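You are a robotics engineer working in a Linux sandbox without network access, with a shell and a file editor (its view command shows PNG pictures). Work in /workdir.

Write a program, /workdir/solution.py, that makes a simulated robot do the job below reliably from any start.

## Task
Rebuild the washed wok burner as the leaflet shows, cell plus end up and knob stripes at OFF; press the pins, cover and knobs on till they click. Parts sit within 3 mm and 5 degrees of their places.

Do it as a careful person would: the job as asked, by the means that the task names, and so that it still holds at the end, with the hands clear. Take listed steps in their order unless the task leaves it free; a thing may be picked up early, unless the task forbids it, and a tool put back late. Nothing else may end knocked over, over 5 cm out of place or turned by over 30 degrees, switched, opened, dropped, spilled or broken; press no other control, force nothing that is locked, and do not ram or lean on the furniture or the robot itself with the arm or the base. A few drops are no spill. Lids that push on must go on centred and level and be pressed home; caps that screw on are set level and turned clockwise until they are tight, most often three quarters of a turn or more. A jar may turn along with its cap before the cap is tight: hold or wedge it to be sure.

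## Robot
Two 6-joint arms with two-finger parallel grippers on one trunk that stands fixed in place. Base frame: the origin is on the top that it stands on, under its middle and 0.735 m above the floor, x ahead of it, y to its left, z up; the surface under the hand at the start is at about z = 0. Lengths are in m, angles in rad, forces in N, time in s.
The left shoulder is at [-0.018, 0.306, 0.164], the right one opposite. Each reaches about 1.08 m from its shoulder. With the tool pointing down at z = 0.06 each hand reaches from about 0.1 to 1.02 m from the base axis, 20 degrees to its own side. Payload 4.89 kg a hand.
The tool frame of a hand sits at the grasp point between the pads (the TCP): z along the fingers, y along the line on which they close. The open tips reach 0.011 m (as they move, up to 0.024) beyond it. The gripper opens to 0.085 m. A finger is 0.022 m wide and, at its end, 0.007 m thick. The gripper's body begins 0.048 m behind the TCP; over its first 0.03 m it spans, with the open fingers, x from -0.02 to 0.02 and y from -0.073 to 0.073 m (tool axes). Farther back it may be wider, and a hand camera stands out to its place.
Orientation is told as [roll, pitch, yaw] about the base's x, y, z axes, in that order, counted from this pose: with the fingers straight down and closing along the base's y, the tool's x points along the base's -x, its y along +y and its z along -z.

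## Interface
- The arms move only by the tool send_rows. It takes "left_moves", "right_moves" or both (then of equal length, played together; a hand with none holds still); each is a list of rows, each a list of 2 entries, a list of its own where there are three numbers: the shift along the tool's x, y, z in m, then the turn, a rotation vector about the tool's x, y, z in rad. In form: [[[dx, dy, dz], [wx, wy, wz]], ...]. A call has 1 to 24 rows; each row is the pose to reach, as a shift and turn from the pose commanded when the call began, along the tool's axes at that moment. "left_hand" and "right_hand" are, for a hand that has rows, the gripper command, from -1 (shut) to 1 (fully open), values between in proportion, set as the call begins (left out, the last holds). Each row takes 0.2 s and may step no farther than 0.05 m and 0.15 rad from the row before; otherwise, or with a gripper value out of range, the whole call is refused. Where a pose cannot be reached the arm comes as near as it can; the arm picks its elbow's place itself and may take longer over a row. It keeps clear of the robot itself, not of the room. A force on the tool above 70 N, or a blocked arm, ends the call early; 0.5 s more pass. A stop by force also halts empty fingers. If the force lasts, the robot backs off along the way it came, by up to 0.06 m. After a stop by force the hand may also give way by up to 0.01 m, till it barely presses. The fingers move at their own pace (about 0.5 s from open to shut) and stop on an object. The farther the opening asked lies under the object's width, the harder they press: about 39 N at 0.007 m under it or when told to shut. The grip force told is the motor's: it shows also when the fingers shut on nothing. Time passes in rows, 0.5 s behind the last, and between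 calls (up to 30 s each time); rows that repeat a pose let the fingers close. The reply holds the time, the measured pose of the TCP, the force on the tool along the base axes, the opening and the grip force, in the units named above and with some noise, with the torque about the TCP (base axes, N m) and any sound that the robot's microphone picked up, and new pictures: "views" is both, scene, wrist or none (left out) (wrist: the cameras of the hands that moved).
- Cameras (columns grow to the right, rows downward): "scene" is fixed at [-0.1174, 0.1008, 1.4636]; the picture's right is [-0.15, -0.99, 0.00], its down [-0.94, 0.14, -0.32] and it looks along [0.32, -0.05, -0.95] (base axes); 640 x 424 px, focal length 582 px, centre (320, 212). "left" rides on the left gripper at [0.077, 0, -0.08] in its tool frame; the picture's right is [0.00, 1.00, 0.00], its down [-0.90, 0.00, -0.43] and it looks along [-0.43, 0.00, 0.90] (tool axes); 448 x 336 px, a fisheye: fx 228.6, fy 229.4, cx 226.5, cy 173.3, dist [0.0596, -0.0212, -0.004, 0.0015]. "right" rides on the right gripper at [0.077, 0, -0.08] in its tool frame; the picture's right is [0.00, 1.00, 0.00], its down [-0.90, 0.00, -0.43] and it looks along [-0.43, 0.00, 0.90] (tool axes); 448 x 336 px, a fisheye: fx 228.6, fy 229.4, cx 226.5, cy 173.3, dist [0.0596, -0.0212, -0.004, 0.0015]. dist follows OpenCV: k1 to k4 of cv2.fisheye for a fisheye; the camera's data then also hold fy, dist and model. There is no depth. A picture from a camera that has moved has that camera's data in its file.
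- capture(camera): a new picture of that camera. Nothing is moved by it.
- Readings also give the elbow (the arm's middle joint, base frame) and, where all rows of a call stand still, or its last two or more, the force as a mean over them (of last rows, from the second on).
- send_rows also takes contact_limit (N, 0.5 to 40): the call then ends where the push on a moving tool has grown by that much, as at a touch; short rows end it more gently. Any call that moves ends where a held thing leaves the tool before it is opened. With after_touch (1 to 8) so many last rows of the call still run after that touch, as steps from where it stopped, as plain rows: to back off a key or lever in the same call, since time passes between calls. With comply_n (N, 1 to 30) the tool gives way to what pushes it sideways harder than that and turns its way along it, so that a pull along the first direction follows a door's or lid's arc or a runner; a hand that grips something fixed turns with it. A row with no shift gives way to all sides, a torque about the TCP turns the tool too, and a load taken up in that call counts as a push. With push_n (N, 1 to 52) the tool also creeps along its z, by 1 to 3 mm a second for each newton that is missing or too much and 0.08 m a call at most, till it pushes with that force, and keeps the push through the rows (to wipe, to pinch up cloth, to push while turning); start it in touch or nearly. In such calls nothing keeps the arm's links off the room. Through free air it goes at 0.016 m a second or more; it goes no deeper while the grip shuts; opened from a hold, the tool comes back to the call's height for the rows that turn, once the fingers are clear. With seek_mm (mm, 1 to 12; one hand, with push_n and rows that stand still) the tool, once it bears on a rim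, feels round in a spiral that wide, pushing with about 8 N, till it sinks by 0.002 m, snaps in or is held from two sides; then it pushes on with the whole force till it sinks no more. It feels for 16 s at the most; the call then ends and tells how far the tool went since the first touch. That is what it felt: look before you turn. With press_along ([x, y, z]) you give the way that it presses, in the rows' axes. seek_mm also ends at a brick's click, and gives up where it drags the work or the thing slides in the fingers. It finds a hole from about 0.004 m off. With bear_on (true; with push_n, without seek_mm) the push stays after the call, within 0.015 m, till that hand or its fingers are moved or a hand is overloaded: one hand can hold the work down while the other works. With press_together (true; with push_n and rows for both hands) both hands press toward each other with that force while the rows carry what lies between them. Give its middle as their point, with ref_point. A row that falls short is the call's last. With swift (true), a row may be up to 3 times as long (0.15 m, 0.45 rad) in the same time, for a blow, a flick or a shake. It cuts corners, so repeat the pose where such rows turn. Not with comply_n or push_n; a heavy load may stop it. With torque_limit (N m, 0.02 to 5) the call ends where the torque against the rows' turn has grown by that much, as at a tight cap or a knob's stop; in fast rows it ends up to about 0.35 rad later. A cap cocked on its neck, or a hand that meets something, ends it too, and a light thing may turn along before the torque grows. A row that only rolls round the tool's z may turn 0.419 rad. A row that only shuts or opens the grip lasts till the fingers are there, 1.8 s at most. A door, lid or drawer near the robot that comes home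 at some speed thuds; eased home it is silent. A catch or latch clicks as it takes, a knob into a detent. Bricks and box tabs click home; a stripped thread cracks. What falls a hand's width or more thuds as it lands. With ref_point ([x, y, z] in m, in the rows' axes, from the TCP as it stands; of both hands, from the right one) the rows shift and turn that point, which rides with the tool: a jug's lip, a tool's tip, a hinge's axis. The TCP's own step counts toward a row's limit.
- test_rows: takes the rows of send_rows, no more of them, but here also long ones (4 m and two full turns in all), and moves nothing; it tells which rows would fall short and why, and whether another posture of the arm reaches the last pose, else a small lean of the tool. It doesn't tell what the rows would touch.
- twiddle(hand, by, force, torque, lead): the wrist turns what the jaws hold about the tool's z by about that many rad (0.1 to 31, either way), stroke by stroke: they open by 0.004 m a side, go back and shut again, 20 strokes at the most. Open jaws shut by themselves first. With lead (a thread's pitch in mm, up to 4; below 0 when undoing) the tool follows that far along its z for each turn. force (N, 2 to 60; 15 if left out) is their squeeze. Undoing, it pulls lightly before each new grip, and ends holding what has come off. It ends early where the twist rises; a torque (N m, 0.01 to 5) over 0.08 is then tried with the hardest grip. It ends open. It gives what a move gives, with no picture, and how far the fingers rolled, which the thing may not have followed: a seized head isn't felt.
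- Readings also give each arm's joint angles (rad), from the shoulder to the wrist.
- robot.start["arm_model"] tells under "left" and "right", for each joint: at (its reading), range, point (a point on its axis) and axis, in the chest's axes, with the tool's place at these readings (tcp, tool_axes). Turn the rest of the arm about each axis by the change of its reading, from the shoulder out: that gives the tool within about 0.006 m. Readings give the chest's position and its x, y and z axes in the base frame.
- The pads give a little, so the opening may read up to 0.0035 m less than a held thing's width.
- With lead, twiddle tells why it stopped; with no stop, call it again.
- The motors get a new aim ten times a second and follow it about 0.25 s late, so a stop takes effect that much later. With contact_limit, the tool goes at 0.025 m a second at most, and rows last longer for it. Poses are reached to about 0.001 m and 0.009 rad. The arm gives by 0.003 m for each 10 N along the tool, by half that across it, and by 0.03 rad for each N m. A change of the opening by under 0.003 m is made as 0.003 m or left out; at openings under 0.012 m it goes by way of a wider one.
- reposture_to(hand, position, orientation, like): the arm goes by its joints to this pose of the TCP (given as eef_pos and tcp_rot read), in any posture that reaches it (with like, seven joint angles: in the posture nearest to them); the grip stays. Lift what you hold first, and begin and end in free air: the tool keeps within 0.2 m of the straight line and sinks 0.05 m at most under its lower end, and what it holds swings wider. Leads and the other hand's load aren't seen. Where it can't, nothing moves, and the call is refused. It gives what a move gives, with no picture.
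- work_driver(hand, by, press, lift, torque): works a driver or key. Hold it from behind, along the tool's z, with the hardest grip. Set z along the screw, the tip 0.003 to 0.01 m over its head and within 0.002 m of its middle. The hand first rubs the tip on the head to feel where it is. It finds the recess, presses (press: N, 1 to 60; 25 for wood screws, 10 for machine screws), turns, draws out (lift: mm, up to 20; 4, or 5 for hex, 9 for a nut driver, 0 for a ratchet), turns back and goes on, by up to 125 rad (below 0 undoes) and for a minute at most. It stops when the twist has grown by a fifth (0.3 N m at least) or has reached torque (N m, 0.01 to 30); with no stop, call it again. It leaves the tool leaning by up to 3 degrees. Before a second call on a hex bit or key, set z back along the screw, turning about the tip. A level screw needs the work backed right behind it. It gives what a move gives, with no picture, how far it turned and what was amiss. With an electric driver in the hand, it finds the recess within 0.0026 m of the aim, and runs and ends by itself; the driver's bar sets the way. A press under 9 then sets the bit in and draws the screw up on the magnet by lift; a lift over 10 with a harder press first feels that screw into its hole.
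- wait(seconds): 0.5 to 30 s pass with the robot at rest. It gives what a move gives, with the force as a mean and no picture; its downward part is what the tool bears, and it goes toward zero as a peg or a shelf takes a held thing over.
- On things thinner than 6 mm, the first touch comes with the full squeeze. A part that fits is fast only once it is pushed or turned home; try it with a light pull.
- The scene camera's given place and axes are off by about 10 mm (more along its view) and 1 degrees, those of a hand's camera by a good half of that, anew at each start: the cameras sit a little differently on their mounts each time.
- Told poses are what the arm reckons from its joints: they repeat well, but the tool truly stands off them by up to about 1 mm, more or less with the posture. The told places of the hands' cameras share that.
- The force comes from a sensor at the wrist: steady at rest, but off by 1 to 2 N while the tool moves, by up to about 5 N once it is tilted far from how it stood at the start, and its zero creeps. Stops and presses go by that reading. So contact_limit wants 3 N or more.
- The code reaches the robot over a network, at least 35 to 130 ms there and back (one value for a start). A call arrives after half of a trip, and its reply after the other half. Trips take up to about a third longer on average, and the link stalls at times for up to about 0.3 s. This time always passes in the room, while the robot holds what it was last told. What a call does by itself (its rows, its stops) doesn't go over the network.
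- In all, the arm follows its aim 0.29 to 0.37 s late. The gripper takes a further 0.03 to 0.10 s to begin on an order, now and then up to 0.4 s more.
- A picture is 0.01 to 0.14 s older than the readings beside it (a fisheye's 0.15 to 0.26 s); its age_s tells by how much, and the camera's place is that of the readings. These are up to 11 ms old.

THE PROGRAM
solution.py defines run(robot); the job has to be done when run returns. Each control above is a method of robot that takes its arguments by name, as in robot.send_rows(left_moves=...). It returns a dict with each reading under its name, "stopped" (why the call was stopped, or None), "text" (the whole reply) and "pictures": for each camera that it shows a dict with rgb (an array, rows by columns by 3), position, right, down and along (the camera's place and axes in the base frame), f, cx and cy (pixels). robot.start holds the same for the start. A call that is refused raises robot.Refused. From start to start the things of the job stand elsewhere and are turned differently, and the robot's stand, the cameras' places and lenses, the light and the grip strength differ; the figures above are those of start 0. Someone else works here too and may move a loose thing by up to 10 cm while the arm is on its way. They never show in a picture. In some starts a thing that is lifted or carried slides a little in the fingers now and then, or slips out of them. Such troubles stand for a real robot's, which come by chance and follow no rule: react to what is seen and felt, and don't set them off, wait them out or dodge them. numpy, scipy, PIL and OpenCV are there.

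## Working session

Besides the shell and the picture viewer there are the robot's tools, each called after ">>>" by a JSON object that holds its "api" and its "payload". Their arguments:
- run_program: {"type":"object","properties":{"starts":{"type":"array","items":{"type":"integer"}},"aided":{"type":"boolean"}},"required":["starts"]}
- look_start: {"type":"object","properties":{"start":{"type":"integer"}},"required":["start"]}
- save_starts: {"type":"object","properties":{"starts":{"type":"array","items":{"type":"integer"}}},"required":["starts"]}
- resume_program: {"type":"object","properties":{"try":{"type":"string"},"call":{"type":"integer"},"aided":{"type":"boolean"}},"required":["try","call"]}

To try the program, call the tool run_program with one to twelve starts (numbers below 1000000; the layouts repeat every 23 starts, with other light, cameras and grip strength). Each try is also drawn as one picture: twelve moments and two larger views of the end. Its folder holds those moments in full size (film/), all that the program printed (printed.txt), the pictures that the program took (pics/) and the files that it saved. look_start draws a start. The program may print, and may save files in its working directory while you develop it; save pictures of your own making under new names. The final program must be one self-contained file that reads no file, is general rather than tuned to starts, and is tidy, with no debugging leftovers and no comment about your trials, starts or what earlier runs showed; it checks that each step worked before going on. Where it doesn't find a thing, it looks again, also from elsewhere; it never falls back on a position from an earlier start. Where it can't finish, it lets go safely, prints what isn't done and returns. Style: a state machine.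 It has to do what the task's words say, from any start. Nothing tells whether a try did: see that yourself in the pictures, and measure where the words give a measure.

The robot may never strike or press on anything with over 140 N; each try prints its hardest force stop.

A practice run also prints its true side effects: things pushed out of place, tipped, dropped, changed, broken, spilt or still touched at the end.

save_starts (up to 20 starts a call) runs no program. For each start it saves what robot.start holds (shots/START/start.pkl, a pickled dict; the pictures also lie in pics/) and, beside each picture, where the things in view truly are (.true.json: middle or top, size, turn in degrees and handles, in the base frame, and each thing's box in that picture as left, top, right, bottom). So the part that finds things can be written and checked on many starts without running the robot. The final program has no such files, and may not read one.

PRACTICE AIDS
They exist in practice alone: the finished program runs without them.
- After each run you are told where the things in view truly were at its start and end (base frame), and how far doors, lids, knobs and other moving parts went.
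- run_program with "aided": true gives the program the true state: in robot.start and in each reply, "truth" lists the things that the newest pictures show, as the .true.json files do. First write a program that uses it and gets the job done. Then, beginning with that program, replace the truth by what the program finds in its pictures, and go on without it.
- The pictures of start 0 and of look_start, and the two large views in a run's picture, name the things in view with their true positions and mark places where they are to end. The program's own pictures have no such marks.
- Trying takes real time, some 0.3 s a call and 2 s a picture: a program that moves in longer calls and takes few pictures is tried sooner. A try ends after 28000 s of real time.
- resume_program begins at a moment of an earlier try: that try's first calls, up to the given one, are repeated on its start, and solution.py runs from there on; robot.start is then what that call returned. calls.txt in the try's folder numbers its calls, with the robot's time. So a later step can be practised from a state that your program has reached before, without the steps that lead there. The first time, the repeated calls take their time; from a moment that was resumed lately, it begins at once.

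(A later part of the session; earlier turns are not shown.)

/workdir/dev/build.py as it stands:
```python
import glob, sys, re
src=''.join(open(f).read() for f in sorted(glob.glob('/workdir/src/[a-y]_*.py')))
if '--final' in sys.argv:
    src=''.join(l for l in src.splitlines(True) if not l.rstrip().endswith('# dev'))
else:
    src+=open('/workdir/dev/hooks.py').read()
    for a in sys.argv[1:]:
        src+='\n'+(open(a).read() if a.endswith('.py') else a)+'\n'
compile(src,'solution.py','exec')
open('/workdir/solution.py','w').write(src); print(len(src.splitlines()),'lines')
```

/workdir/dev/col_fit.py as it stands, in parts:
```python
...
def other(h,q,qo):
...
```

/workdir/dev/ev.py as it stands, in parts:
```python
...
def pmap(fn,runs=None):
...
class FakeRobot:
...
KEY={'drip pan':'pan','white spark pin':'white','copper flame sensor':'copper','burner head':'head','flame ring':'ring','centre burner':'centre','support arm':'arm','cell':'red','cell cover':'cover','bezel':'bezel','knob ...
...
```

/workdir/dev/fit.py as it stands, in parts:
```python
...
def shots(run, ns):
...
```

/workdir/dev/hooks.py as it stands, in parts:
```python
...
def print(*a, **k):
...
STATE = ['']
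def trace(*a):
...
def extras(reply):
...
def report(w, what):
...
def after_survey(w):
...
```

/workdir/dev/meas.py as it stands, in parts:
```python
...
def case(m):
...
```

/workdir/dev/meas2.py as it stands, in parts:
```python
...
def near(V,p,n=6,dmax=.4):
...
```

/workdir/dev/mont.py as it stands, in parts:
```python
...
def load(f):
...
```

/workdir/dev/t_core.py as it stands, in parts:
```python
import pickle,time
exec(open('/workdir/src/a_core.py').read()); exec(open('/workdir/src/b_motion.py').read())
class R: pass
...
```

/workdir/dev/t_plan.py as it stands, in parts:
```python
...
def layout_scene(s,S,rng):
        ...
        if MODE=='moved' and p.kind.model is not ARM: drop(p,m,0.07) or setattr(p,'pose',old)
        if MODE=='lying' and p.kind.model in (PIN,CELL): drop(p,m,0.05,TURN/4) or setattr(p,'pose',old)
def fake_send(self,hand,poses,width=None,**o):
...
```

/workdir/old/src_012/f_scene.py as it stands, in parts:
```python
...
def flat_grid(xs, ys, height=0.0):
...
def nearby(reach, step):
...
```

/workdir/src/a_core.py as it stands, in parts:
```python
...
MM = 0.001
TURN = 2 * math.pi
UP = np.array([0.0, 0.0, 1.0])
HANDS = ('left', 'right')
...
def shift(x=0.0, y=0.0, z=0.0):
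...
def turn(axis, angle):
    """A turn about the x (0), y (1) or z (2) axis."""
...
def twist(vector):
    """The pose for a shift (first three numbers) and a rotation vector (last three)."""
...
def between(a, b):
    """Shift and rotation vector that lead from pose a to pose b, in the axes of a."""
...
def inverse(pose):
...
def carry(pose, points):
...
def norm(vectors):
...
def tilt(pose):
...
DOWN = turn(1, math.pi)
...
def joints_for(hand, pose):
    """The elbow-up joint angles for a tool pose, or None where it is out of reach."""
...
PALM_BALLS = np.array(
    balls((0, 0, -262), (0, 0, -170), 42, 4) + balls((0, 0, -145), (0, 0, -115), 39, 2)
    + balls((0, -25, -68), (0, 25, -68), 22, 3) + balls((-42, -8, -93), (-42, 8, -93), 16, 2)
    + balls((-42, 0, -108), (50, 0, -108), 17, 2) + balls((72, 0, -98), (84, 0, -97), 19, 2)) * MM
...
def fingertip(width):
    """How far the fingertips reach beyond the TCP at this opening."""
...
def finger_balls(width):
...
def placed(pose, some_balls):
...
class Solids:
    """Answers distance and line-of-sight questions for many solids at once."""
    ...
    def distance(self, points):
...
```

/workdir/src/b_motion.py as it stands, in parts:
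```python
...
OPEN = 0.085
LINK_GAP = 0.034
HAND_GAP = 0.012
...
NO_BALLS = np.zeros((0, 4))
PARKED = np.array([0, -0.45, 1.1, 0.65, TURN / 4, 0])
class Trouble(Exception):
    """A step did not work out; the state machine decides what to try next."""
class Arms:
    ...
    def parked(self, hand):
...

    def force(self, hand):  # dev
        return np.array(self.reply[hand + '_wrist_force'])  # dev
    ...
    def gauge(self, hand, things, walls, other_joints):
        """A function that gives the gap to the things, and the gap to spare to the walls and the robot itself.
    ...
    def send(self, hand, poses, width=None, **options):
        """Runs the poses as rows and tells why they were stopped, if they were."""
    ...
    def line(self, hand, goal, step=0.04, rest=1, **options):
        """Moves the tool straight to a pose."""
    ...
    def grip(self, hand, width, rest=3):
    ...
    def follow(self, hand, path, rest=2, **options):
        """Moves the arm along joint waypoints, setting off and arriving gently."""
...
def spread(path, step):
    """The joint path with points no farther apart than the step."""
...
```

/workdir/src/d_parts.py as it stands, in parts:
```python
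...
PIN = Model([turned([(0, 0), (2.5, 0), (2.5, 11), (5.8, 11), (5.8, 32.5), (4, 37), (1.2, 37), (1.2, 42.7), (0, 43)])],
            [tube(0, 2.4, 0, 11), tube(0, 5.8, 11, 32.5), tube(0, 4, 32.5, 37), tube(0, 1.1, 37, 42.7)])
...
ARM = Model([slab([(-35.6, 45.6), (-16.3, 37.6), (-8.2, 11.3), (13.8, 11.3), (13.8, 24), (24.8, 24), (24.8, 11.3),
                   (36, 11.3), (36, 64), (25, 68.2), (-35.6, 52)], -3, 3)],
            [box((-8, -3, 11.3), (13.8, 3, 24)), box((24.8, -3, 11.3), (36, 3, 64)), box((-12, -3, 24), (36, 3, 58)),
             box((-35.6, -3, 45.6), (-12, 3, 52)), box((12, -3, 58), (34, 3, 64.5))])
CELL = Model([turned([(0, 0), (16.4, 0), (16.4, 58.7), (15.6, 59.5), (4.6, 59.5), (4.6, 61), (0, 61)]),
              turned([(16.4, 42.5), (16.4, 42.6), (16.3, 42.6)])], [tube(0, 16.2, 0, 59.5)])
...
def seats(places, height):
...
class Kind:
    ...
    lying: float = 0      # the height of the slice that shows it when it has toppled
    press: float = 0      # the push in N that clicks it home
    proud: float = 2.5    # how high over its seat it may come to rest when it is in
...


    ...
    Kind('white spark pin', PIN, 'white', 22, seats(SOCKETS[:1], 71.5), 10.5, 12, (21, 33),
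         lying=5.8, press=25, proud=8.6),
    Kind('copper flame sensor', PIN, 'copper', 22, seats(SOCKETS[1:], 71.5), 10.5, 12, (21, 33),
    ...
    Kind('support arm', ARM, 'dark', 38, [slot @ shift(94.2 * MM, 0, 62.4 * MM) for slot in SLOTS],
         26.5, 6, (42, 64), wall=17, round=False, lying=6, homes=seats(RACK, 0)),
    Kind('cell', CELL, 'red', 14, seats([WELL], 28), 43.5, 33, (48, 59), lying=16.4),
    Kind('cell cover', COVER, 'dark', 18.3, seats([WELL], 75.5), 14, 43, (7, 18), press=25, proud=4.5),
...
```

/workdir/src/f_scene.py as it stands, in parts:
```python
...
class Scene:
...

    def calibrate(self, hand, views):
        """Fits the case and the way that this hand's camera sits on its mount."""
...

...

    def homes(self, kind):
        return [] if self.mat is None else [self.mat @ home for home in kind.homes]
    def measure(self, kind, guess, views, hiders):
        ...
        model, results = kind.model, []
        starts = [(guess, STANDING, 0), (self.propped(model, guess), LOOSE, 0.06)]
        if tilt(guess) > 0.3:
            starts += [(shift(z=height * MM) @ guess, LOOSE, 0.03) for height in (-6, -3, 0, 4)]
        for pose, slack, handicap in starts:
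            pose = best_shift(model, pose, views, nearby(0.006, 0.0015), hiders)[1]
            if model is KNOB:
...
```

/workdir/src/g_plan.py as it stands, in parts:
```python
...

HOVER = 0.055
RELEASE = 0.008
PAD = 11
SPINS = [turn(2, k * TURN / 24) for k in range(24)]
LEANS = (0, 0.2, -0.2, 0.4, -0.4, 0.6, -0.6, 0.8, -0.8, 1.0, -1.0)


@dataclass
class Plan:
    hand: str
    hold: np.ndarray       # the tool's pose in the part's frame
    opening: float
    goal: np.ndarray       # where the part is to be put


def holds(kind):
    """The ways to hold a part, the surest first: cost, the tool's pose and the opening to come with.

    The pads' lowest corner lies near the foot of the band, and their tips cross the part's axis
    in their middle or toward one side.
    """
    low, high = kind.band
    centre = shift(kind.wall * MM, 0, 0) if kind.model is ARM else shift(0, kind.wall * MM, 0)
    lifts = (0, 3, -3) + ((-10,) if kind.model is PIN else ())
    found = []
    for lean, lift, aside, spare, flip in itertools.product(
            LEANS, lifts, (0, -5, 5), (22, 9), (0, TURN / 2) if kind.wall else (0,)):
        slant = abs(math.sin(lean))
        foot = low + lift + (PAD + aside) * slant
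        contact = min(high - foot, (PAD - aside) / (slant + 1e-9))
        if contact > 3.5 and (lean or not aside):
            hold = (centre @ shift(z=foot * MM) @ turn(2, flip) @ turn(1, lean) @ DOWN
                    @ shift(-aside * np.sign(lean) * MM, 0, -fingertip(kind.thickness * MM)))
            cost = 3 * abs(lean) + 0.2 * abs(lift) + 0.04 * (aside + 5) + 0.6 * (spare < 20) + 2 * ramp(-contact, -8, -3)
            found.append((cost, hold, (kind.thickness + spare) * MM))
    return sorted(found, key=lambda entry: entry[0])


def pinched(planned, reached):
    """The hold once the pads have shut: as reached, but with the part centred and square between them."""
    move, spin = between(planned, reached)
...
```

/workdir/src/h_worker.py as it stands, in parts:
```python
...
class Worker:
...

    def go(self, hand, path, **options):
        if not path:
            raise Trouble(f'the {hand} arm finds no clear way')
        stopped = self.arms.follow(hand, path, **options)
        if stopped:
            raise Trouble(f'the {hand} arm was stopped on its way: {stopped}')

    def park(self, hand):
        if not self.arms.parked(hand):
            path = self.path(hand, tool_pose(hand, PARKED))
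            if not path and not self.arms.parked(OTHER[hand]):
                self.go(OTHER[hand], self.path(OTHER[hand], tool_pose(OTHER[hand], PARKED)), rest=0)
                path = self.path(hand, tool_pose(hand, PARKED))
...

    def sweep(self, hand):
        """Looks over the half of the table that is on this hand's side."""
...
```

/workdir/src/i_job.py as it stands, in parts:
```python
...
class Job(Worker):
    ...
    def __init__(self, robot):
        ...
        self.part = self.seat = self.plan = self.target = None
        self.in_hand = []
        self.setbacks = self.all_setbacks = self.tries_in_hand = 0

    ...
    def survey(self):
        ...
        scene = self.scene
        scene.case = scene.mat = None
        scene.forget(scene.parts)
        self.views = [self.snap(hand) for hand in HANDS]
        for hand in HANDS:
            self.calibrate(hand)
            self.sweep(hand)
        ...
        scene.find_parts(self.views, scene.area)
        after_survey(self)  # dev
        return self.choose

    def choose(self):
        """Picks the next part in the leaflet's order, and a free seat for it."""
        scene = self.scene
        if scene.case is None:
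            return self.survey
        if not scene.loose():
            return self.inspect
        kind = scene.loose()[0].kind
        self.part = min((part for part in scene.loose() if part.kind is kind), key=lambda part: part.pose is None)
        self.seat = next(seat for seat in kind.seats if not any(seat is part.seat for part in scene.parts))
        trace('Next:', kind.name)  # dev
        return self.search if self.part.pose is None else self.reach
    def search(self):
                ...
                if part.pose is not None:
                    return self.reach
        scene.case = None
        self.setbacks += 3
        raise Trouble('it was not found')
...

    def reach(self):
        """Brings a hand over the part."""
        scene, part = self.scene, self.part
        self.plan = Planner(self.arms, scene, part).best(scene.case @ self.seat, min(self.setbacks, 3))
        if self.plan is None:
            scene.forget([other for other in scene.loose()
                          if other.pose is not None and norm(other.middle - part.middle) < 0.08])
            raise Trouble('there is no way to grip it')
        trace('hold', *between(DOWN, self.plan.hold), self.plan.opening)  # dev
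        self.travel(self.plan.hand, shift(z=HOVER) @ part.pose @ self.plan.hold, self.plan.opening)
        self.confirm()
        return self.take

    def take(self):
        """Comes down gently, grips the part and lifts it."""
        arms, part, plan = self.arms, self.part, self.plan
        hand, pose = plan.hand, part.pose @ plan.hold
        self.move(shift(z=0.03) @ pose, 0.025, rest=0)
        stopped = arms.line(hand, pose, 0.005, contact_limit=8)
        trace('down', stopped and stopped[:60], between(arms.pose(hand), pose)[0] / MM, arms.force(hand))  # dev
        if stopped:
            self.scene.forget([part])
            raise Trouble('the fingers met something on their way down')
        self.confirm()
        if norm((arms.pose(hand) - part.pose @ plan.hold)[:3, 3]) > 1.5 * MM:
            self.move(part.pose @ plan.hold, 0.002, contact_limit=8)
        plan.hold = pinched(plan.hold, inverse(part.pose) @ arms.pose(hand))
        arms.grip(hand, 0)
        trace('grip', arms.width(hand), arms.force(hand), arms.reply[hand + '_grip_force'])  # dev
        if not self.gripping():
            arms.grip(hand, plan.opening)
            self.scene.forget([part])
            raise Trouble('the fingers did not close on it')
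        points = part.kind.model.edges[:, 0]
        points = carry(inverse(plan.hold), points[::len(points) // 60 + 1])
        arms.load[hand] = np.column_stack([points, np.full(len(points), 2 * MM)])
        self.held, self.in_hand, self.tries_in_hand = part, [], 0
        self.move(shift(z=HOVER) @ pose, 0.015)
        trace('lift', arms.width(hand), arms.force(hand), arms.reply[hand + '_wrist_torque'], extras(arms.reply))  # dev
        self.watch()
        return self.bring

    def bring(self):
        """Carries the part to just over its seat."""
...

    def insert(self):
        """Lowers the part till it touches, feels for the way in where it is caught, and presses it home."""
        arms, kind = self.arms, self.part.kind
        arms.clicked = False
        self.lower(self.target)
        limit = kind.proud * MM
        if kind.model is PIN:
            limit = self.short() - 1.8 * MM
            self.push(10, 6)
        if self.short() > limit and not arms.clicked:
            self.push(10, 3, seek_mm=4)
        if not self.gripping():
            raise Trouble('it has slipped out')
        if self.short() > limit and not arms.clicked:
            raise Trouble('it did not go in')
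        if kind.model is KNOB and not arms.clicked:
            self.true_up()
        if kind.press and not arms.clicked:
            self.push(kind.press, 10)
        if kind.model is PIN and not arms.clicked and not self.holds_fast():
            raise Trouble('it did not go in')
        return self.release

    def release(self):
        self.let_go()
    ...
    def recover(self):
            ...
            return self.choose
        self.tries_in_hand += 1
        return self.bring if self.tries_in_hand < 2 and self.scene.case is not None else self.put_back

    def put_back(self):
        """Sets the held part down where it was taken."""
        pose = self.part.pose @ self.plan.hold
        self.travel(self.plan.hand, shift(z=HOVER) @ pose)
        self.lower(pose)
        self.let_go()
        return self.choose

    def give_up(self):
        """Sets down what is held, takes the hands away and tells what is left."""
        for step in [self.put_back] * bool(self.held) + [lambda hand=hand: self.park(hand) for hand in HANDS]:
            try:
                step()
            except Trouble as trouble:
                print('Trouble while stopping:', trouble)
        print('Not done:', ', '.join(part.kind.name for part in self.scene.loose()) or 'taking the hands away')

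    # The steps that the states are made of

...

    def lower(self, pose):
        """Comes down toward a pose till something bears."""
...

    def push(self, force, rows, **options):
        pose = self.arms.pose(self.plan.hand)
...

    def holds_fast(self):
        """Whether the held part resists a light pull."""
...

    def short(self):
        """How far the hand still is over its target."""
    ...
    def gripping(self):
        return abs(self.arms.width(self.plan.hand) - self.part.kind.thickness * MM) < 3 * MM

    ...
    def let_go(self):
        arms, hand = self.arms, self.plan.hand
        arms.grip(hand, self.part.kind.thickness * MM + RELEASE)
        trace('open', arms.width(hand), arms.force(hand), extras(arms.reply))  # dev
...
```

```bash
cd /workdir && cp -r src old/src_014 && cat > /tmp/ed.py <<'EOF'
def sub(f,a,b):
    f='/workdir/src/'+f; s=open(f).read(); assert s.count(a)==1,(f,a,s.count(a)); open(f,'w').write(s.replace(a,b))
def between_marks(f,a,b,new):
    f='/workdir/src/'+f; s=open(f).read(); i=s.index(a); j=s.index(b,i) if b else len(s); open(f,'w').write(s[:i]+new+s[j:])
EOF
cp /tmp/ed.py dev/ed.py; python3 - <<'EOF'
exec(open('/workdir/dev/ed.py').read())
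between_marks('g_plan.py','HOVER = 0.055',None,'''HOVER = 0.055
RELEASE = 0.008
PAD = 11
SPINS = [turn(2, k * TURN / 24) for k in range(24)]
LEANS = (0, 0.2, -0.2, 0.4, -0.4, 0.6, -0.6, 0.8, -0.8, 1.0, -1.0)


@dataclass
class Plan:
    cost: float
    hand: str
    hold: np.ndarray       # the tool's pose in the part's frame
    width: float           # between the pads when they hold the part
    opening: float
    goal: np.ndarray       # where the part is to be put
    to_seat: bool = True


def upright_holds(kind):
    """Ways to hold a part from above: cost, the tool's pose, the width held and the opening to come with.

    The pads' lowest corner lies near the foot of the band, and their tips cross the part's axis
    in their middle or toward one side.
    """
    low, high = kind.band
    centre = shift(kind.wall * MM, 0, 0) if kind.model is ARM else shift(0, kind.wall * MM, 0)
    for lean, lift, aside, spare, flip in itertools.product(
            LEANS, (0, 3, -3), (0, -5, 5), (22, 9), (0, TURN / 2) if kind.wall else (0,)):
        slant = abs(math.sin(lean))
        foot = low + lift + (PAD + aside) * slant
        contact = min(high - foot, (PAD - aside) / (slant + 1e-9))
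        if contact > 3.5 and (lean or not aside):
            hold = (centre @ shift(z=foot * MM) @ turn(2, flip) @ turn(1, lean) @ DOWN
                    @ shift(-aside * np.sign(lean) * MM, 0, -fingertip(kind.thickness * MM)))
            cost = 3 * abs(lean) + 0.2 * abs(lift) + 0.04 * (aside + 5) + 0.6 * (spare < 20) + 2 * ramp(-contact, -8, -3)
            yield cost, hold, kind.thickness * MM, (kind.thickness + spare) * MM


def lying_holds(kind):
    """Ways to hold a toppled part at its waist, with the pads' lowest corner just over the ground."""
    waist, width, depth = kind.waist
    sides = (TURN / 4, -TURN / 4) if kind.model is ARM else (0,)
    for slope, flip, spare, side in itertools.product((0, 0.3, -0.3, -0.6, 0.65, 0.8, 0.95), (0, TURN / 2), (22, 10), sides):
        sine, cosine = abs(math.sin(slope)) + 1e-9, math.cos(slope)
        along = PAD * cosine - (min(depth * cosine / sine, 2 * PAD * cosine) - depth * sine / cosine) / 2
        tips = shift((PAD * sine - depth) * MM, 0, (waist - np.sign(slope) * along) * MM)
        hold = turn(2, side) @ tips @ turn(1, TURN / 4 - slope) @ DOWN @ turn(2, flip) @ shift(z=-fingertip(width * MM))
        yield 2 + 0.6 * (spare < 20), hold, width * MM, min((width + spare) * MM, OPEN)


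def pinched(planned, reached):
    """The hold once the pads have shut: as reached, but with the part centred and square between them."""
    move, spin = between(planned, reached)
    return planned @ twist([move[0], 0, move[2], 0, spin[1], 0])


def cheapest(plans):
    return min(filter(None, plans), key=lambda plan: plan.cost, default=None)


class Planner:
    """Finds a hand and a hold with which a part can be both taken and put.

    chance blurs the costs, so that a second try differs from the first.
    """

    def __init__(self, arms, scene, part, chance=0.0):
        self.arms, self.scene, self.part, self.chance = arms, scene, part, chance
        self.solids = scene.things(part)
        self.gauges = {hand: arms.gauge(hand, self.solids, scene.walls(), PARKED) for hand in HANDS}
        self.lies = part.kind.lying and tilt(part.pose) > 1.1
        self.holds = sorted([*upright_holds(part.kind)] * (not self.lies)
                            + ([*lying_holds(part.kind)] if part.kind.lying and tilt(part.pose) > 0.3 else []),
                            key=lambda entry: entry[0])

    def around(self, point):
        return Solids([solid for solid in self.solids if Solids([solid]).distance(point[None])[0] < 0.22])

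    def cost(self, hand, pose, nearby_solids, fingers):
        """How awkward it is to come down to this tool pose; infinite if it can't be done."""
        if pose[2, 2] > -0.4 or nearby_solids.gap(placed(pose, fingers)) < 0.8 * MM:
            return math.inf
        joints = [joints_for(hand, shift(z=height) @ pose) for height in (0, HOVER, HOVER + 0.04)]
        gaps = [nearby_solids.gap(placed(shift(z=height) @ pose, fingers)) for height in (0, 0.012, 0.03)]
        if min(gaps) < 0.8 * MM or any(q is None for q in joints):
            return math.inf
        gap, spare = np.min([self.gauges[hand](q, PALM_BALLS, fingers) for q in joints], 0)
        if gap < 0.005 or spare < 0.004:
            return math.inf
        q = joints[0]
        return (3 * ramp(-gaps[0], -0.006, 0) + 2 * ramp(-gaps[1], -0.012, 0) + 2 * ramp(-gap, -0.025, 0)
                + 2 * ramp(-spare, -0.03, 0) + 3 * ramp(-q[2], -0.9, -0.2) + 2 * ramp(abs(q[5]), 2.4, 3)
                + 3 * (1 + pose[2, 2]))

    def best(self, goal, to_seat=True):
        """The cheapest plan that takes the part straight to a goal, or None."""
        part, kind = self.part, self.part.kind
        spins = SPINS[:1] if kind.model is ARM else SPINS
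        at_part, at_goal = self.around(part.middle), self.around(goal[:3, 3])
        lowest, plan = math.inf, None
        for extra, hold, width, opening in self.holds:
            opened, released = (np.vstack([finger_balls(width), finger_balls(wider)]) for wider in (opening, width + RELEASE))
            for hand in HANDS if extra < lowest - 2 and (width == kind.thickness * MM or not to_seat) else ():
                takes = np.array([self.cost(hand, part.pose @ spin @ hold, at_part, opened) for spin in spins])
                if extra + takes.min() >= lowest:
                    continue
                puts = np.array([self.cost(hand, goal @ spin @ hold, at_goal, released) for spin in spins])
                rolls = [[0 if q is None else q[5] for q in (joints_for(hand, pose @ spin @ hold) for spin in spins)]
                         for pose in (part.pose, goal)]
                total = extra + takes[:, None] + puts + 0.3 * np.abs(np.subtract.outer(*rolls))
                total += 0.3 * np.abs(rolls[0] - self.arms.joints(hand)[5])[:, None] + self.arms.parked(hand)
                total += self.chance * self.arms.random.random(total.shape)
                if to_seat and not kind.round:
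                    total[~np.eye(len(spins), dtype=bool)] = math.inf
                take, put = np.unravel_index(total.argmin(), total.shape)
                if total[take, put] < lowest:
                    lowest = total[take, put]
                    plan = Plan(lowest, hand, spins[take] @ hold, width, opening,
                                goal @ spins[put] @ inverse(spins[take]), to_seat)
        return plan

    def stand_up(self, place):
        """The cheapest plan that stands the part on the table at this place."""
        model = self.part.kind.model
        spins = np.arange(0, TURN, TURN / 8 if model is ARM else TURN)
        return cheapest(self.best(shift(*place) @ resting(model, spin, 0), False) for spin in spins)

    def lay_down(self, place):
        """The cheapest plan that lays the part at this place in a direction in which it can be stood up."""
        kind, plans = self.part.kind, []
        for spin, lean in itertools.product(np.arange(0, TURN, TURN / 8), (TURN / 4, -TURN / 4)[:1 + (kind.model is ARM)]):
            goal = shift(*place) @ resting(kind.model, spin, lean)
            plan = self.best(goal, False)
            then = plan and Planner(self.arms, self.scene, Part(kind, goal)).stand_up(place)
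            if then:
                plan.cost += then.cost
                plans.append(plan)
        return cheapest(plans)

    def by_stages(self):
        """A plan that brings the part to a free place on the table, where it can be gripped better."""
        places = self.scene.free_places(self.part)
        plan = cheapest(map(self.stand_up, places))
        if plan is None and self.lies:
            plan = cheapest(map(self.lay_down, places))
        return plan
''')
sub('d_parts.py',"""    press: float = 0 ""","""    waist: tuple = ()     # where the pads hold it then: how far up its axis, how wide, how far past the axis
    press: float = 0 """)
s=open('/workdir/src/d_parts.py').read()
s=s.replace("lying=5.8, press=25, proud=8.6","lying=5.8, waist=(24, 12, 4.4), press=25, proud=8.6").replace("round=False, lying=6, homes","round=False, lying=6, waist=(48.8, 71.6, 1.9), homes").replace("lying=16.4)","lying=16.4, waist=(36, 33, 9))")
open('/workdir/src/d_parts.py','w').write(s)
sub('f_scene.py','''    def homes(self, kind):''','''    def free_places(self, part, count=4):
        """Points on the bare table with room around them, the roomiest and nearest first."""
        points = flat_grid(np.arange(0.22, 0.6, 0.02), np.arange(self.right + 0.1, self.left - 0.1, 0.02)).reshape(-1, 3)
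        room = Solids(self.things()[1:] + self.walls()).distance(points) - part.kind.model.size
        worth = np.where(room > 0.03, np.minimum(room, 0.1) - 0.04 * norm(points - part.middle), -1)
        places = []
        while len(places) < count and worth.max() > -1:
            places.append(points[worth.argmax()])
            worth[norm(points - places[-1]) < 0.17] = -1
        return places

    def homes(self, kind):''')
sub('f_scene.py','''        starts = [(guess, STANDING, 0), (self.propped(model, guess), LOOSE, 0.06)]
        if tilt(guess) > 0.3:
            starts += [(shift(z=height * MM) @ guess, LOOSE, 0.03) for height in (-6, -3, 0, 4)]
''','''        starts = [(guess, STANDING, 0), (self.propped(model, guess), LOOSE, 0.06)]
        if tilt(guess) > 0.3:
            starts = [(shift(z=height * MM) @ guess, LOOSE, 0.03) for height in (-6, -3, 0, 4)]
            starts.append((guess, STANDING, -0.07 * (tilt(guess) > 1.5)))
''')

between_marks('h_worker.py','    def go(self','    def park(self','''    def go(self, hand, path, **options):
        """Follows a path; where the arm meets something, it goes back the way it came."""
        if not path:
            raise Trouble(f'the {hand} arm finds no clear way')
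        stopped = self.arms.follow(hand, path, **options)
        if stopped and 'left the tool' not in stopped:
            here, steps = self.arms.joints(hand), spread(path, 0.02)
            self.arms.follow(hand, [here] + steps[np.argmin(norm(steps - here))::-1][:25])
        if stopped:
            raise Trouble(f'the {hand} arm was stopped on its way: {stopped}')

''')
between_marks('h_worker.py','    def calibrate(self','    def sweep(self','''    def calibrate(self, hand, hints):
        """Looks at the case from several sides until it and the camera's mount are known."""
        scene = self.scene
        for attempt in range(12):
            rings = [scene.case] if scene.case is not None else hints + scene.burner_spots(self.views)
            centre, reach = (rings[attempt // 6 % len(rings)], 0.14) if rings and attempt % 6 < 4 else (shift(0.35), 0.3)
            yaw = 1.1 * (attempt % 3 - 1)
            self.look(carry(centre, nearby(reach, reach / 3) + 0.105 * UP), 0.32, (hand,), yaws=(yaw - 0.25, yaw + 0.25))
            if attempt >= 2 and (scene.find_case if scene.case is None else scene.calibrate)(hand, self.views):
                return
        raise Trouble('the case was not found')

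''')
f='i_job.py'
sub(f,"        self.in_hand = []\n","        self.in_hand, self.surveyed = [], False\n")
sub(f,'''        scene.case = scene.mat = None
''','''        hints = [] if scene.case is None else [scene.case]
        scene.case = scene.mat = None
''')
sub(f,"self.calibrate(hand)","self.calibrate(hand, hints)")
sub(f,'''        after_survey(self)  # dev
''','''        self.surveyed = True
        after_survey(self)  # dev
''')
sub(f,'''        if scene.case is None:
            return self.survey
''','''        if not self.surveyed:
            return self.survey
''')
sub(f,'''        self.part = min((part for part in scene.loose() if part.kind is kind), key=lambda part: part.pose is None)
''','''        self.part = min((part for part in scene.loose() if part.kind is kind),
                        key=lambda part: -1 if part.pose is None else round(tilt(part.pose), 1))
''')
sub(f,'''                    return self.reach
        scene.case = None
''','''                    return self.choose
        self.surveyed = False
''')
between_marks(f,'    def reach(self)','    def bring(self)','''    def reach(self):
        """Brings a hand over the part; one that can't be gripped well is first to go to a free place."""
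        scene, part = self.scene, self.part
        planner = Planner(self.arms, scene, part, min(self.setbacks, 3))
        plan = planner.best(scene.case @ self.seat)
        if plan is None or tilt(plan.hold @ DOWN) > 0.7 and (planner.lies or self.setbacks < 2):
            plan = planner.by_stages() or plan
        if plan is None:
            scene.forget([other for other in scene.loose()
                          if other.pose is not None and norm(other.middle - part.middle) < 0.08])
            raise Trouble('there is no way to grip it')
        trace('plan', part.kind.name, plan.hand, round(plan.cost, 1), 'lean', round(tilt(plan.hold @ DOWN), 2), plan.opening, plan.to_seat or (plan.goal[:3, 3], tilt(plan.goal)))  # dev
        self.plan = plan
        self.travel(plan.hand, shift(z=HOVER) @ part.pose @ plan.hold, plan.opening)
        self.confirm()
        return self.take

    def take(self):
        """Comes down gently, grips the part and lifts it."""
        arms, part, plan = self.arms, self.part, self.plan
        hand, pose = plan.hand, part.pose @ plan.hold
        self.move(shift(z=0.03) @ pose, 0.025, rest=0)
        self.come_down(0.005)
        self.confirm()
        if norm((arms.pose(hand) - part.pose @ plan.hold)[:3, 3]) > 1.5 * MM:
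            self.come_down(0.002)
        plan.hold = pinched(plan.hold, inverse(part.pose) @ arms.pose(hand))
        arms.grip(hand, 0)
        trace('grip', arms.width(hand), arms.force(hand), arms.reply[hand + '_grip_force'])  # dev
        if not self.gripping():
            arms.grip(hand, plan.opening)
            self.scene.forget([part])
            raise Trouble('the fingers did not close on it')
        points = part.kind.model.edges[:, 0]
        points = carry(inverse(plan.hold), points[::len(points) // 60 + 1])
        arms.load[hand] = np.column_stack([points, np.full(len(points), 2 * MM)])
        self.held, self.in_hand, self.tries_in_hand = part, [], 0
        self.move(shift(z=HOVER) @ pose, 0.015)
        trace('lift', arms.width(hand), arms.force(hand), arms.reply[hand + '_wrist_torque'], extras(arms.reply))  # dev
        self.watch()
        return self.bring if plan.to_seat else self.set_down

    def set_down(self):
        """Sets the held part on the table, to be gripped anew."""
        plan = self.plan
        self.travel(plan.hand, shift(z=HOVER) @ plan.goal @ plan.hold)
        self.watch()
        self.target = plan.goal @ plan.hold
        self.move(shift(z=0.014) @ self.target, 0.02)
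        self.lower(0.001)
        self.let_go()
        self.part.pose = plan.goal
        self.setbacks += 1
        return self.choose

''')
between_marks(f,'    def insert(self)','    def release(self)','''    def insert(self):
        """Lowers the part till it touches, feels for the way in where it is caught, and presses it home."""
        arms, kind = self.arms, self.part.kind
        arms.clicked, unloaded = False, arms.bearing(self.plan.hand)
        self.lower(0.002)
        limit = kind.proud * MM
        if kind.model is PIN:
            limit = max(self.short() - MM, 6 * MM)
            self.push(10, 6)
        if self.short() > limit and not arms.clicked:
            self.push(10, 3, seek_mm=4)
        if not self.gripping():
            raise Trouble('it has slipped out')
        if self.short() > limit and not arms.clicked:
            raise Trouble('it did not go in')
        if kind.model is KNOB and not arms.clicked:
            self.true_up()
        if kind.press and not arms.clicked:
            self.push(kind.press, 10)
        if kind.model is PIN and not arms.clicked and not self.holds_fast(unloaded):
            raise Trouble('it did not go in')
        return self.release

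''')
sub(f,'''        self.lower(self.target)
        for _ in range(2):''','''        self.lower(0.002)
        for _ in range(2):''')
between_marks(f,'        self.tries_in_hand += 1','    # The steps that','''        self.tries_in_hand += 1
        if self.tries_in_hand > 1 or not self.surveyed:
            self.plan.goal, self.plan.to_seat = self.part.pose, False
        return self.bring if self.plan.to_seat else self.set_down

    def give_up(self):
        """Puts back what is held, takes the hands away and tells what is left."""
        try:
            if self.held:
                self.plan.goal = self.part.pose
                self.set_down()
            for hand in HANDS:
                self.park(hand)
        except Trouble as trouble:
            print('Trouble while stopping:', trouble)
        print('Not done:', ', '.join(part.kind.name for part in self.scene.loose()) or 'taking the hands away')

''')
between_marks(f,'    def lower(self','    def push(self','''    def come_down(self, step):
        """Brings the open fingers round the part; they may touch the ground there, but nothing sooner."""
        arms, hand = self.arms, self.plan.hand
        self.target = self.part.pose @ self.plan.hold
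        stopped = arms.line(hand, self.target, step, contact_limit=8)
        trace('down', stopped and stopped[:60], between(arms.pose(hand), self.target)[0] / MM, arms.force(hand))  # dev
        if stopped and self.short() > 2.5 * MM:
            self.scene.forget([self.part])
            raise Trouble('the fingers met something on their way down')
        if stopped:
            self.move(shift(z=0.5 * MM) @ arms.pose(hand), step)

    def lower(self, step):
        """Comes down toward the target till something bears."""
        self.arms.line(self.plan.hand, shift(z=-0.012) @ self.target, step, contact_limit=5)
        report(self, 'in')  # dev

''')
between_marks(f,'    def holds_fast(self','    def short(self','''    def holds_fast(self, unloaded):
        """Whether the held part resists a light pull."""
        arms, hand = self.arms, self.plan.hand
        for _ in range(3):
            rise = GIVE * max(arms.bearing(hand) - unloaded + 6, 0)
            arms.line(hand, shift(z=rise) @ arms.pose(hand), 0.003, rest=3)
            report(self, 'pull')  # dev
            if arms.bearing(hand) - unloaded < -2.5:
                return self.gripping()
        return False

''')
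sub(f,"abs(self.arms.width(self.plan.hand) - self.part.kind.thickness * MM)","abs(self.arms.width(self.plan.hand) - self.plan.width)")
sub(f,"self.part.kind.thickness * MM + RELEASE","self.plan.width + RELEASE")
sub(f,'''            scene.case = None
            raise Trouble('the case is no''','''            self.surveyed = False
            raise Trouble('the case is no''')
sub('b_motion.py','''    def force(self, hand):  # dev''','''    def bearing(self, hand):
        """The upward force on the tool."""
        return self.reply[hand + '_wrist_force'][2]

    def force(self, hand):  # dev''')
sub('b_motion.py','''LINK_GAP = ''','''GIVE = 0.0003          # m that the arm gives for each N along the tool
LINK_GAP = ''')
EOF
cat > dev/t_lying.py <<'EOF'
exec(open('/workdir/dev/t_plan.py').read().split('def f(s):')[0])
def f(s):
    global trace
    L=[]; trace=lambda *a: L.append(a); out=[]; t0=time.process_time()
    for rep in range(1):
        J=Job(FakeRobot({h:PARKED for h in HANDS})); S=J.scene; layout_scene(s,S,np.random.default_rng(s+100*rep)); J.surveyed=True; a=J.arms
        J.confirm=lambda:None
        while S.loose():
            J.choose(); p=J.part; J.setbacks=0; text=''
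            while p.kind.model in (PIN,CELL) or tilt(p.pose)>1:
                try:
                    J.reach(); plan=J.plan
                    text+=f' {plan.hand[0]}{plan.cost:.0f}/{tilt(plan.hold@DOWN):.1f}'+('S' if plan.to_seat else 'L' if tilt(plan.goal)>1 else 'U')
                    a.grip(plan.hand,plan.width); pts=p.kind.model.edges[:,0]; pts=carry(inverse(plan.hold),pts[::len(pts)//60+1]); a.load[plan.hand]=np.column_stack([pts,np.full(len(pts),2*MM)]); J.held=p
                    J.travel(plan.hand,shift(z=HOVER)@plan.goal@plan.hold); J.empty_hand(); p.pose=plan.goal; J.setbacks+=1
                    if plan.to_seat or J.setbacks>5: break
                except Trouble as e: text+=f' !{e}{(p.last if p.pose is None else p.middle).round(2)[:2]}'; J.held=None; a.load={h:NO_BALLS for h in HANDS}; break
            if text: out.append(KEY[p.kind.name]+':'+text)
            p.seat=J.seat; p.pose=S.case@J.seat
            for o in S.loose():
                if o.pose is None: o.pose=o.keep
    return f'{s} cpu={time.process_time()-t0:.0f} '+' | '.join(out)
_ls=layout_scene
def layout_scene(s,S,rng):
    _ls(s,S,rng)
    for p in S.parts: p.keep=p.pose
pmap(f,[int(a) for a in sys.argv[1:] if a.isdigit()] or range(23))
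EOF
sed -i "s/if MODE=='lying' and p.kind.model in (PIN,CELL): drop(p,m,0.05,TURN\/4)/if MODE=='lying' and (p.kind.model in (PIN,CELL) or p is S.parts[6]): drop(p,m,0.05+0.05*(p.kind.model is ARM),TURN\/4)/" dev/t_plan.py
export OMP_NUM_THREADS=1 OPENBLAS_NUM_THREADS=1; time python3 dev/t_lying.py --lying
```

```text
0 cpu=31 white: r15/2.2L r8/0.6S | copper: r15/1.9L r6/0.8U l2/0.2S | arm: !there is no way to grip it[ 0.5  -0.22] | red: r8/0.9U r3/0.4S
1 cpu=14 white: !there is no way to grip it[ 0.53 -0.09] | copper: !there is no way to grip it[ 0.53 -0.24] | arm: !there is no way to grip it[0.55 0.  ] | red: l6/0.9U l4/0.6S
2 cpu=24 white: !there is no way to grip it[ 0.27 -0.58] | copper: r16/1.3L r8/0.6S | arm: r9/0.9U | red: r5/0.9U r1/0.0S
3 cpu=10 white: l7/0.9U l2/0.0S | copper: r8/0.8U r2/0.2S | arm: r6/0.8U | red: r4/0.8U r2/0.2S
4 cpu=8 white: !there is no way to grip it[ 0.2  -0.59] | copper: !there is no way to grip it[ 0.48 -0.42] | red: r5/0.8U r1/0.0S
5 cpu=37 white: r14/1.3L l9/0.6S | copper: l14/2.2L l7/0.6S | arm: !there is no way to grip it[ 0.49 -0.28] | red: r5/0.8U r1/0.2S
6 cpu=56 white: l14/1.9L l6/0.9U l2/0.0S | copper: !there is no way to grip it[ 0.06 -0.08] | arm: !there is no way to grip it[ 0.47 -0.19] | red: l7/1.6L l4/0.9U l1/0.0S
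7 cpu=53 white: r15/1.3L r7/0.6S | copper: !there is no way to grip it[ 0.4  -0.12] | arm: !there is no way to grip it[ 0.5  -0.13] | red: r7/1.6L r4/0.9U r3/0.2S
8 cpu=26 white: l17/1.3L l6/0.9U l2/0.0S | copper: !there is no way to grip it[ 0.31 -0.28] | arm: !there is no way to grip it[ 0.5  -0.02] | red: l4/0.9U l1/0.0S
9 cpu=12 white: l9/0.8U r2/0.2S | copper: !there is no way to grip it[ 0.49 -0.3 ] | arm: !there is no way to grip it[ 0.49 -0.18] | red: r8/0.9U r3/0.2S
10 cpu=14 white: !there is no way to grip it[ 0.35 -0.34] | copper: r7/0.9U r2/0.0S | arm: !there is no way to grip it[ 0.51 -0.14] | red: r6/0.8U r2/0.2S
11 cpu=28 white: l15/1.3L l7/0.6S | copper: r10/0.6S | arm: !there is no way to grip it[ 0.49 -0.06] | red: l6/0.9U l4/0.4S
12 cpu=12 white: l9/0.9U l2/0.0S | copper: r8/0.8U l3/0.2S | arm: !there is no way to grip it[ 0.5  -0.15] | red: r7/0.9U r2/0.2S
13 cpu=39 white: l16/1.9L l7/0.6S | copper: l13/1.9L l7/0.6S | arm: !there is no way to grip it[ 0.5  -0.07] | red: l6/0.9U l2/0.0S
14 cpu=7 white: r7/0.6S | copper: r8/0.6S | arm: r7/0.8U | red: l9/0.9U l2/0.0S
15 cpu=9 white: !there is no way to grip it[ 0.15 -0.5 ] | copper: r8/0.6S | arm: !there is no way to grip it[ 0.49 -0.4 ] | red: r4/0.9U r1/0.0S
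16 cpu=23 white: l15/1.9L l8/0.6S | copper: !there is no way to grip it[ 0.25 -0.14] | arm: !there is no way to grip it[ 0.43 -0.16] | red: l7/0.9U l3/0.4S
17 cpu=29 white: !there is no way to grip it[ 0.36 -0.34] | copper: l16/1.6L l7/0.6S | arm: !there is no way to grip it[ 0.49 -0.1 ] | red: l5/0.9U l2/0.0S
18 cpu=37 white: r15/1.9L r8/0.6S | copper: r14/1.9L r7/0.8U r1/0.2S | arm: !there is no way to grip it[ 0.5  -0.23] | red: r5/0.9U r3/0.2S
19 cpu=18 white: !there is no way to grip it[ 0.19 -0.24] | copper: l17/1.9L l8/0.6S | arm: !there is no way to grip it[ 0.51 -0.11] | red: r6/0.9U r2/0.2S
20 cpu=10 white: r7/0.6S | copper: r7/0.8U r2/0.0S | arm: !there is no way to grip it[ 0.51 -0.32] | red: r4/0.8U r2/0.0S
21 cpu=47 white: r9/0.9U r2/0.0S | copper: !there is no way to grip it[ 0.19 -0.39] | arm: r13/1.3L r6/0.8U | red: r6/0.8U r1/0.0S
22 cpu=10 white: !there is no way to grip it[ 0.47 -0.28] | copper: r10/0.6S | arm: !there is no way to grip it[ 0.5 -0.3] | red: r5/0.8U r1/0.0S
real	4m52.456s
user	9m12.583s
sys	0m0.529s
```

```bash
cd /workdir && cat > /tmp/why.py <<'EOF'
exec(open('/workdir/dev/t_plan.py').read().split('def f(s):')[0])
import collections
MODE='lying'
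for s,k in [(1,1),(10,1),(19,1),(8,2),(4,1),(4,2),(22,1),(17,1),(1,6),(10,6),(12,6),(16,6)]:
    J=Job(FakeRobot({h:PARKED for h in HANDS})); S=J.scene; layout_scene(s,S,np.random.default_rng(s)); part=S.parts[k]
    for p in S.parts[:k]: p.pose=S.case@p.kind.seats[0]
    P=Planner(J.arms,S,part); near=P.around(part.middle); best=(-9,); C=collections.Counter()
    for extra,hold,w,op in P.holds:
        F=np.vstack([finger_balls(w),finger_balls(op)])
        for sp in (SPINS[:1] if k==6 else SPINS):
            pose=part.pose@sp@hold
            if pose[2,2]>-0.4: continue
            g=near.gap(placed(pose,F)); best=max(best,(round(g*1000,1),round(tilt(hold@DOWN),1)))
            if g>0.0008: C[math.isfinite(min(P.cost(h,pose,near,F) for h in HANDS))]+=1
    pts=carry(part.pose,part.kind.model.edges[:,0])
    print(s,part.kind.name,'in mat frame',(carry(inverse(S.mat),part.middle)/MM).round(),'dir',(inverse(S.mat)@part.pose)[:2,2].round(1),'clear',round(Solids(S.things(part)[1:]).distance(pts).min()/MM,1),'best',best,dict(C),len(S.free_places(part)))
EOF
python3 /tmp/why.py
```

```text
1 white spark pin in mat frame [73. 50.  6.] dir [0.6 0.8] clear -4.0 best (np.float64(-1.7), 0.9) {} 4
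10 white spark pin in mat frame [ -72. -153.    6.] dir [-0.9 -0.5] clear 6.0 best (np.float64(1.3), 0.9) {False: 4} 4
19 white spark pin in mat frame [-226.    3.    6.] dir [0.2 1. ] clear 4.2 best (np.float64(-1.6), 2.2) {} 4
8 copper flame sensor in mat frame [ -99. -144.    6.] dir [0.7 0.7] clear -3.9 best (np.float64(-4.6), 2.2) {} 4
4 white spark pin in mat frame [-218. -147.    6.] dir [-0.7 -0.7] clear -3.7 best (np.float64(2.5), 2.2) {False: 28} 4
4 copper flame sensor in mat frame [71. 15.  6.] dir [-1.   0.3] clear -3.9 best (np.float64(-3.3), 2.2) {} 4
22 white spark pin in mat frame [ 56. 163.   6.] dir [-1.   0.2] clear 2.1 best (np.float64(-1.0), 2.2) {} 4
17 white spark pin in mat frame [ -55. -150.    6.] dir [-1.   0.1] clear 7.9 best (np.float64(-1.5), 2.2) {} 4
1 support arm in mat frame [ 91. 143.   3.] dir [-0.3  1. ] clear -2.0 best (np.float64(-0.5), 0.8) {} 4
10 support arm in mat frame [92. 52.  3.] dir [0.3 1. ] clear -3.5 best (np.float64(-5.8), 0.9) {} 4
12 support arm in mat frame [89. 91.  3.] dir [-0.9 -0.3] clear -0.2 best (np.float64(-2.3), 0.9) {} 4
16 support arm in mat frame [93. 15.  3.] dir [-0.8  0.6] clear -3.5 best (np.float64(-5.8), 2.2) {} 4
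```

```bash
cd /workdir && python3 - <<'EOF'
exec(open('/workdir/dev/ed.py').read())
between_marks('g_plan.py','def lying_holds','def pinched','''def lying_holds(kind):
    """Ways to hold a toppled part at its waist, with the pads' lowest corner just over the ground."""
    waist, width, full_depth = kind.waist
    sides = (TURN / 4, -TURN / 4) if kind.model is ARM else (0,)
    for slope, flip, side, (cost, spare, share) in itertools.product(
            (0, 0.3, -0.3, -0.6, 0.65, 0.8, 0.95), (0, TURN / 2), sides, ((2, 22, 1), (2.6, 10, 1), (7, 5, 0.5))):
        sine, cosine, depth = abs(math.sin(slope)) + 1e-9, math.cos(slope), share * full_depth
        along = PAD * cosine - (min(depth * cosine / sine, 2 * PAD * cosine) - depth * sine / cosine) / 2
        tips = shift((PAD * sine - depth) * MM, 0, (waist - np.sign(slope) * along) * MM)
        hold = turn(2, side) @ tips @ turn(1, TURN / 4 - slope) @ DOWN @ turn(2, flip) @ shift(z=-fingertip(width * MM))
        yield cost, hold, width * MM, min((width + spare) * MM, OPEN)


''')
sub('i_job.py',"if plan is None or tilt(plan.hold @ DOWN) > 0.7 and (planner.lies or self.setbacks < 2):","if plan is None or (planner.lies or tilt(plan.hold @ DOWN) > 0.7) and self.setbacks < 5:")
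EOF
cat > dev/x_drop.py <<'EOF'
# opens the fingers after the lift, once for each listed part, to practise finding and righting fallen parts
DROPPED = {}
_watch = Job.watch
def watch(self):
    name = self.part.kind.name; key = next((k for k in DROP if k in name), None)
    if STATE[0] == 'take' and key and DROPPED.get(name, 0) < DROP[key]:
        DROPPED[name] = DROPPED.get(name, 0) + 1; a, h = self.arms, self.plan.hand; p = a.pose(h); d = np.random.default_rng(int(a.reply['t'] * 10)).normal(0, 0.008, 3) * [1, 1, 0]
        a.send(h, [shift(*d) @ p, shift(*2 * d) @ p], width=min(OPEN, self.plan.width + 0.02)); print('Trouble made: dropped', name)
        self.all_setbacks -= 1
        raise Trouble('dropped')
    return _watch(self)
Job.watch = watch
EOF
python3 dev/build.py
```

```text
2034 lines
```

```bash
cd /workdir && python3 - <<'EOF'
import pickle, numpy as np
known=[pickle.load(open(f'/workdir/runs/014_start{s}/shots.pkl','rb'))[0]['pose'][:3,3].round(3).tolist() for s in (33,37,39,38)]
open('/workdir/dev/x_pick.py','w').write(f'''
_run0 = _run
def _run(robot):
    p = np.array(robot.start['left_eef_pos']); global DROP
    groups = [dict(pin=1, sensor=1, cell=1), dict(arm=4, knob=1), dict(burner=1, bezel=1, ring=1, arm=2, pan=1, cover=1)]
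    DROP = {{}} if min(norm(p - k) for k in {known}) < 0.002 else groups[int(p[0] * 10000 + 0.5) % 3]
    print('drops', DROP); _run0(robot)
''')
EOF
python3 dev/build.py dev/x_drop.py dev/x_pick.py
```

```text
2057 lines
```

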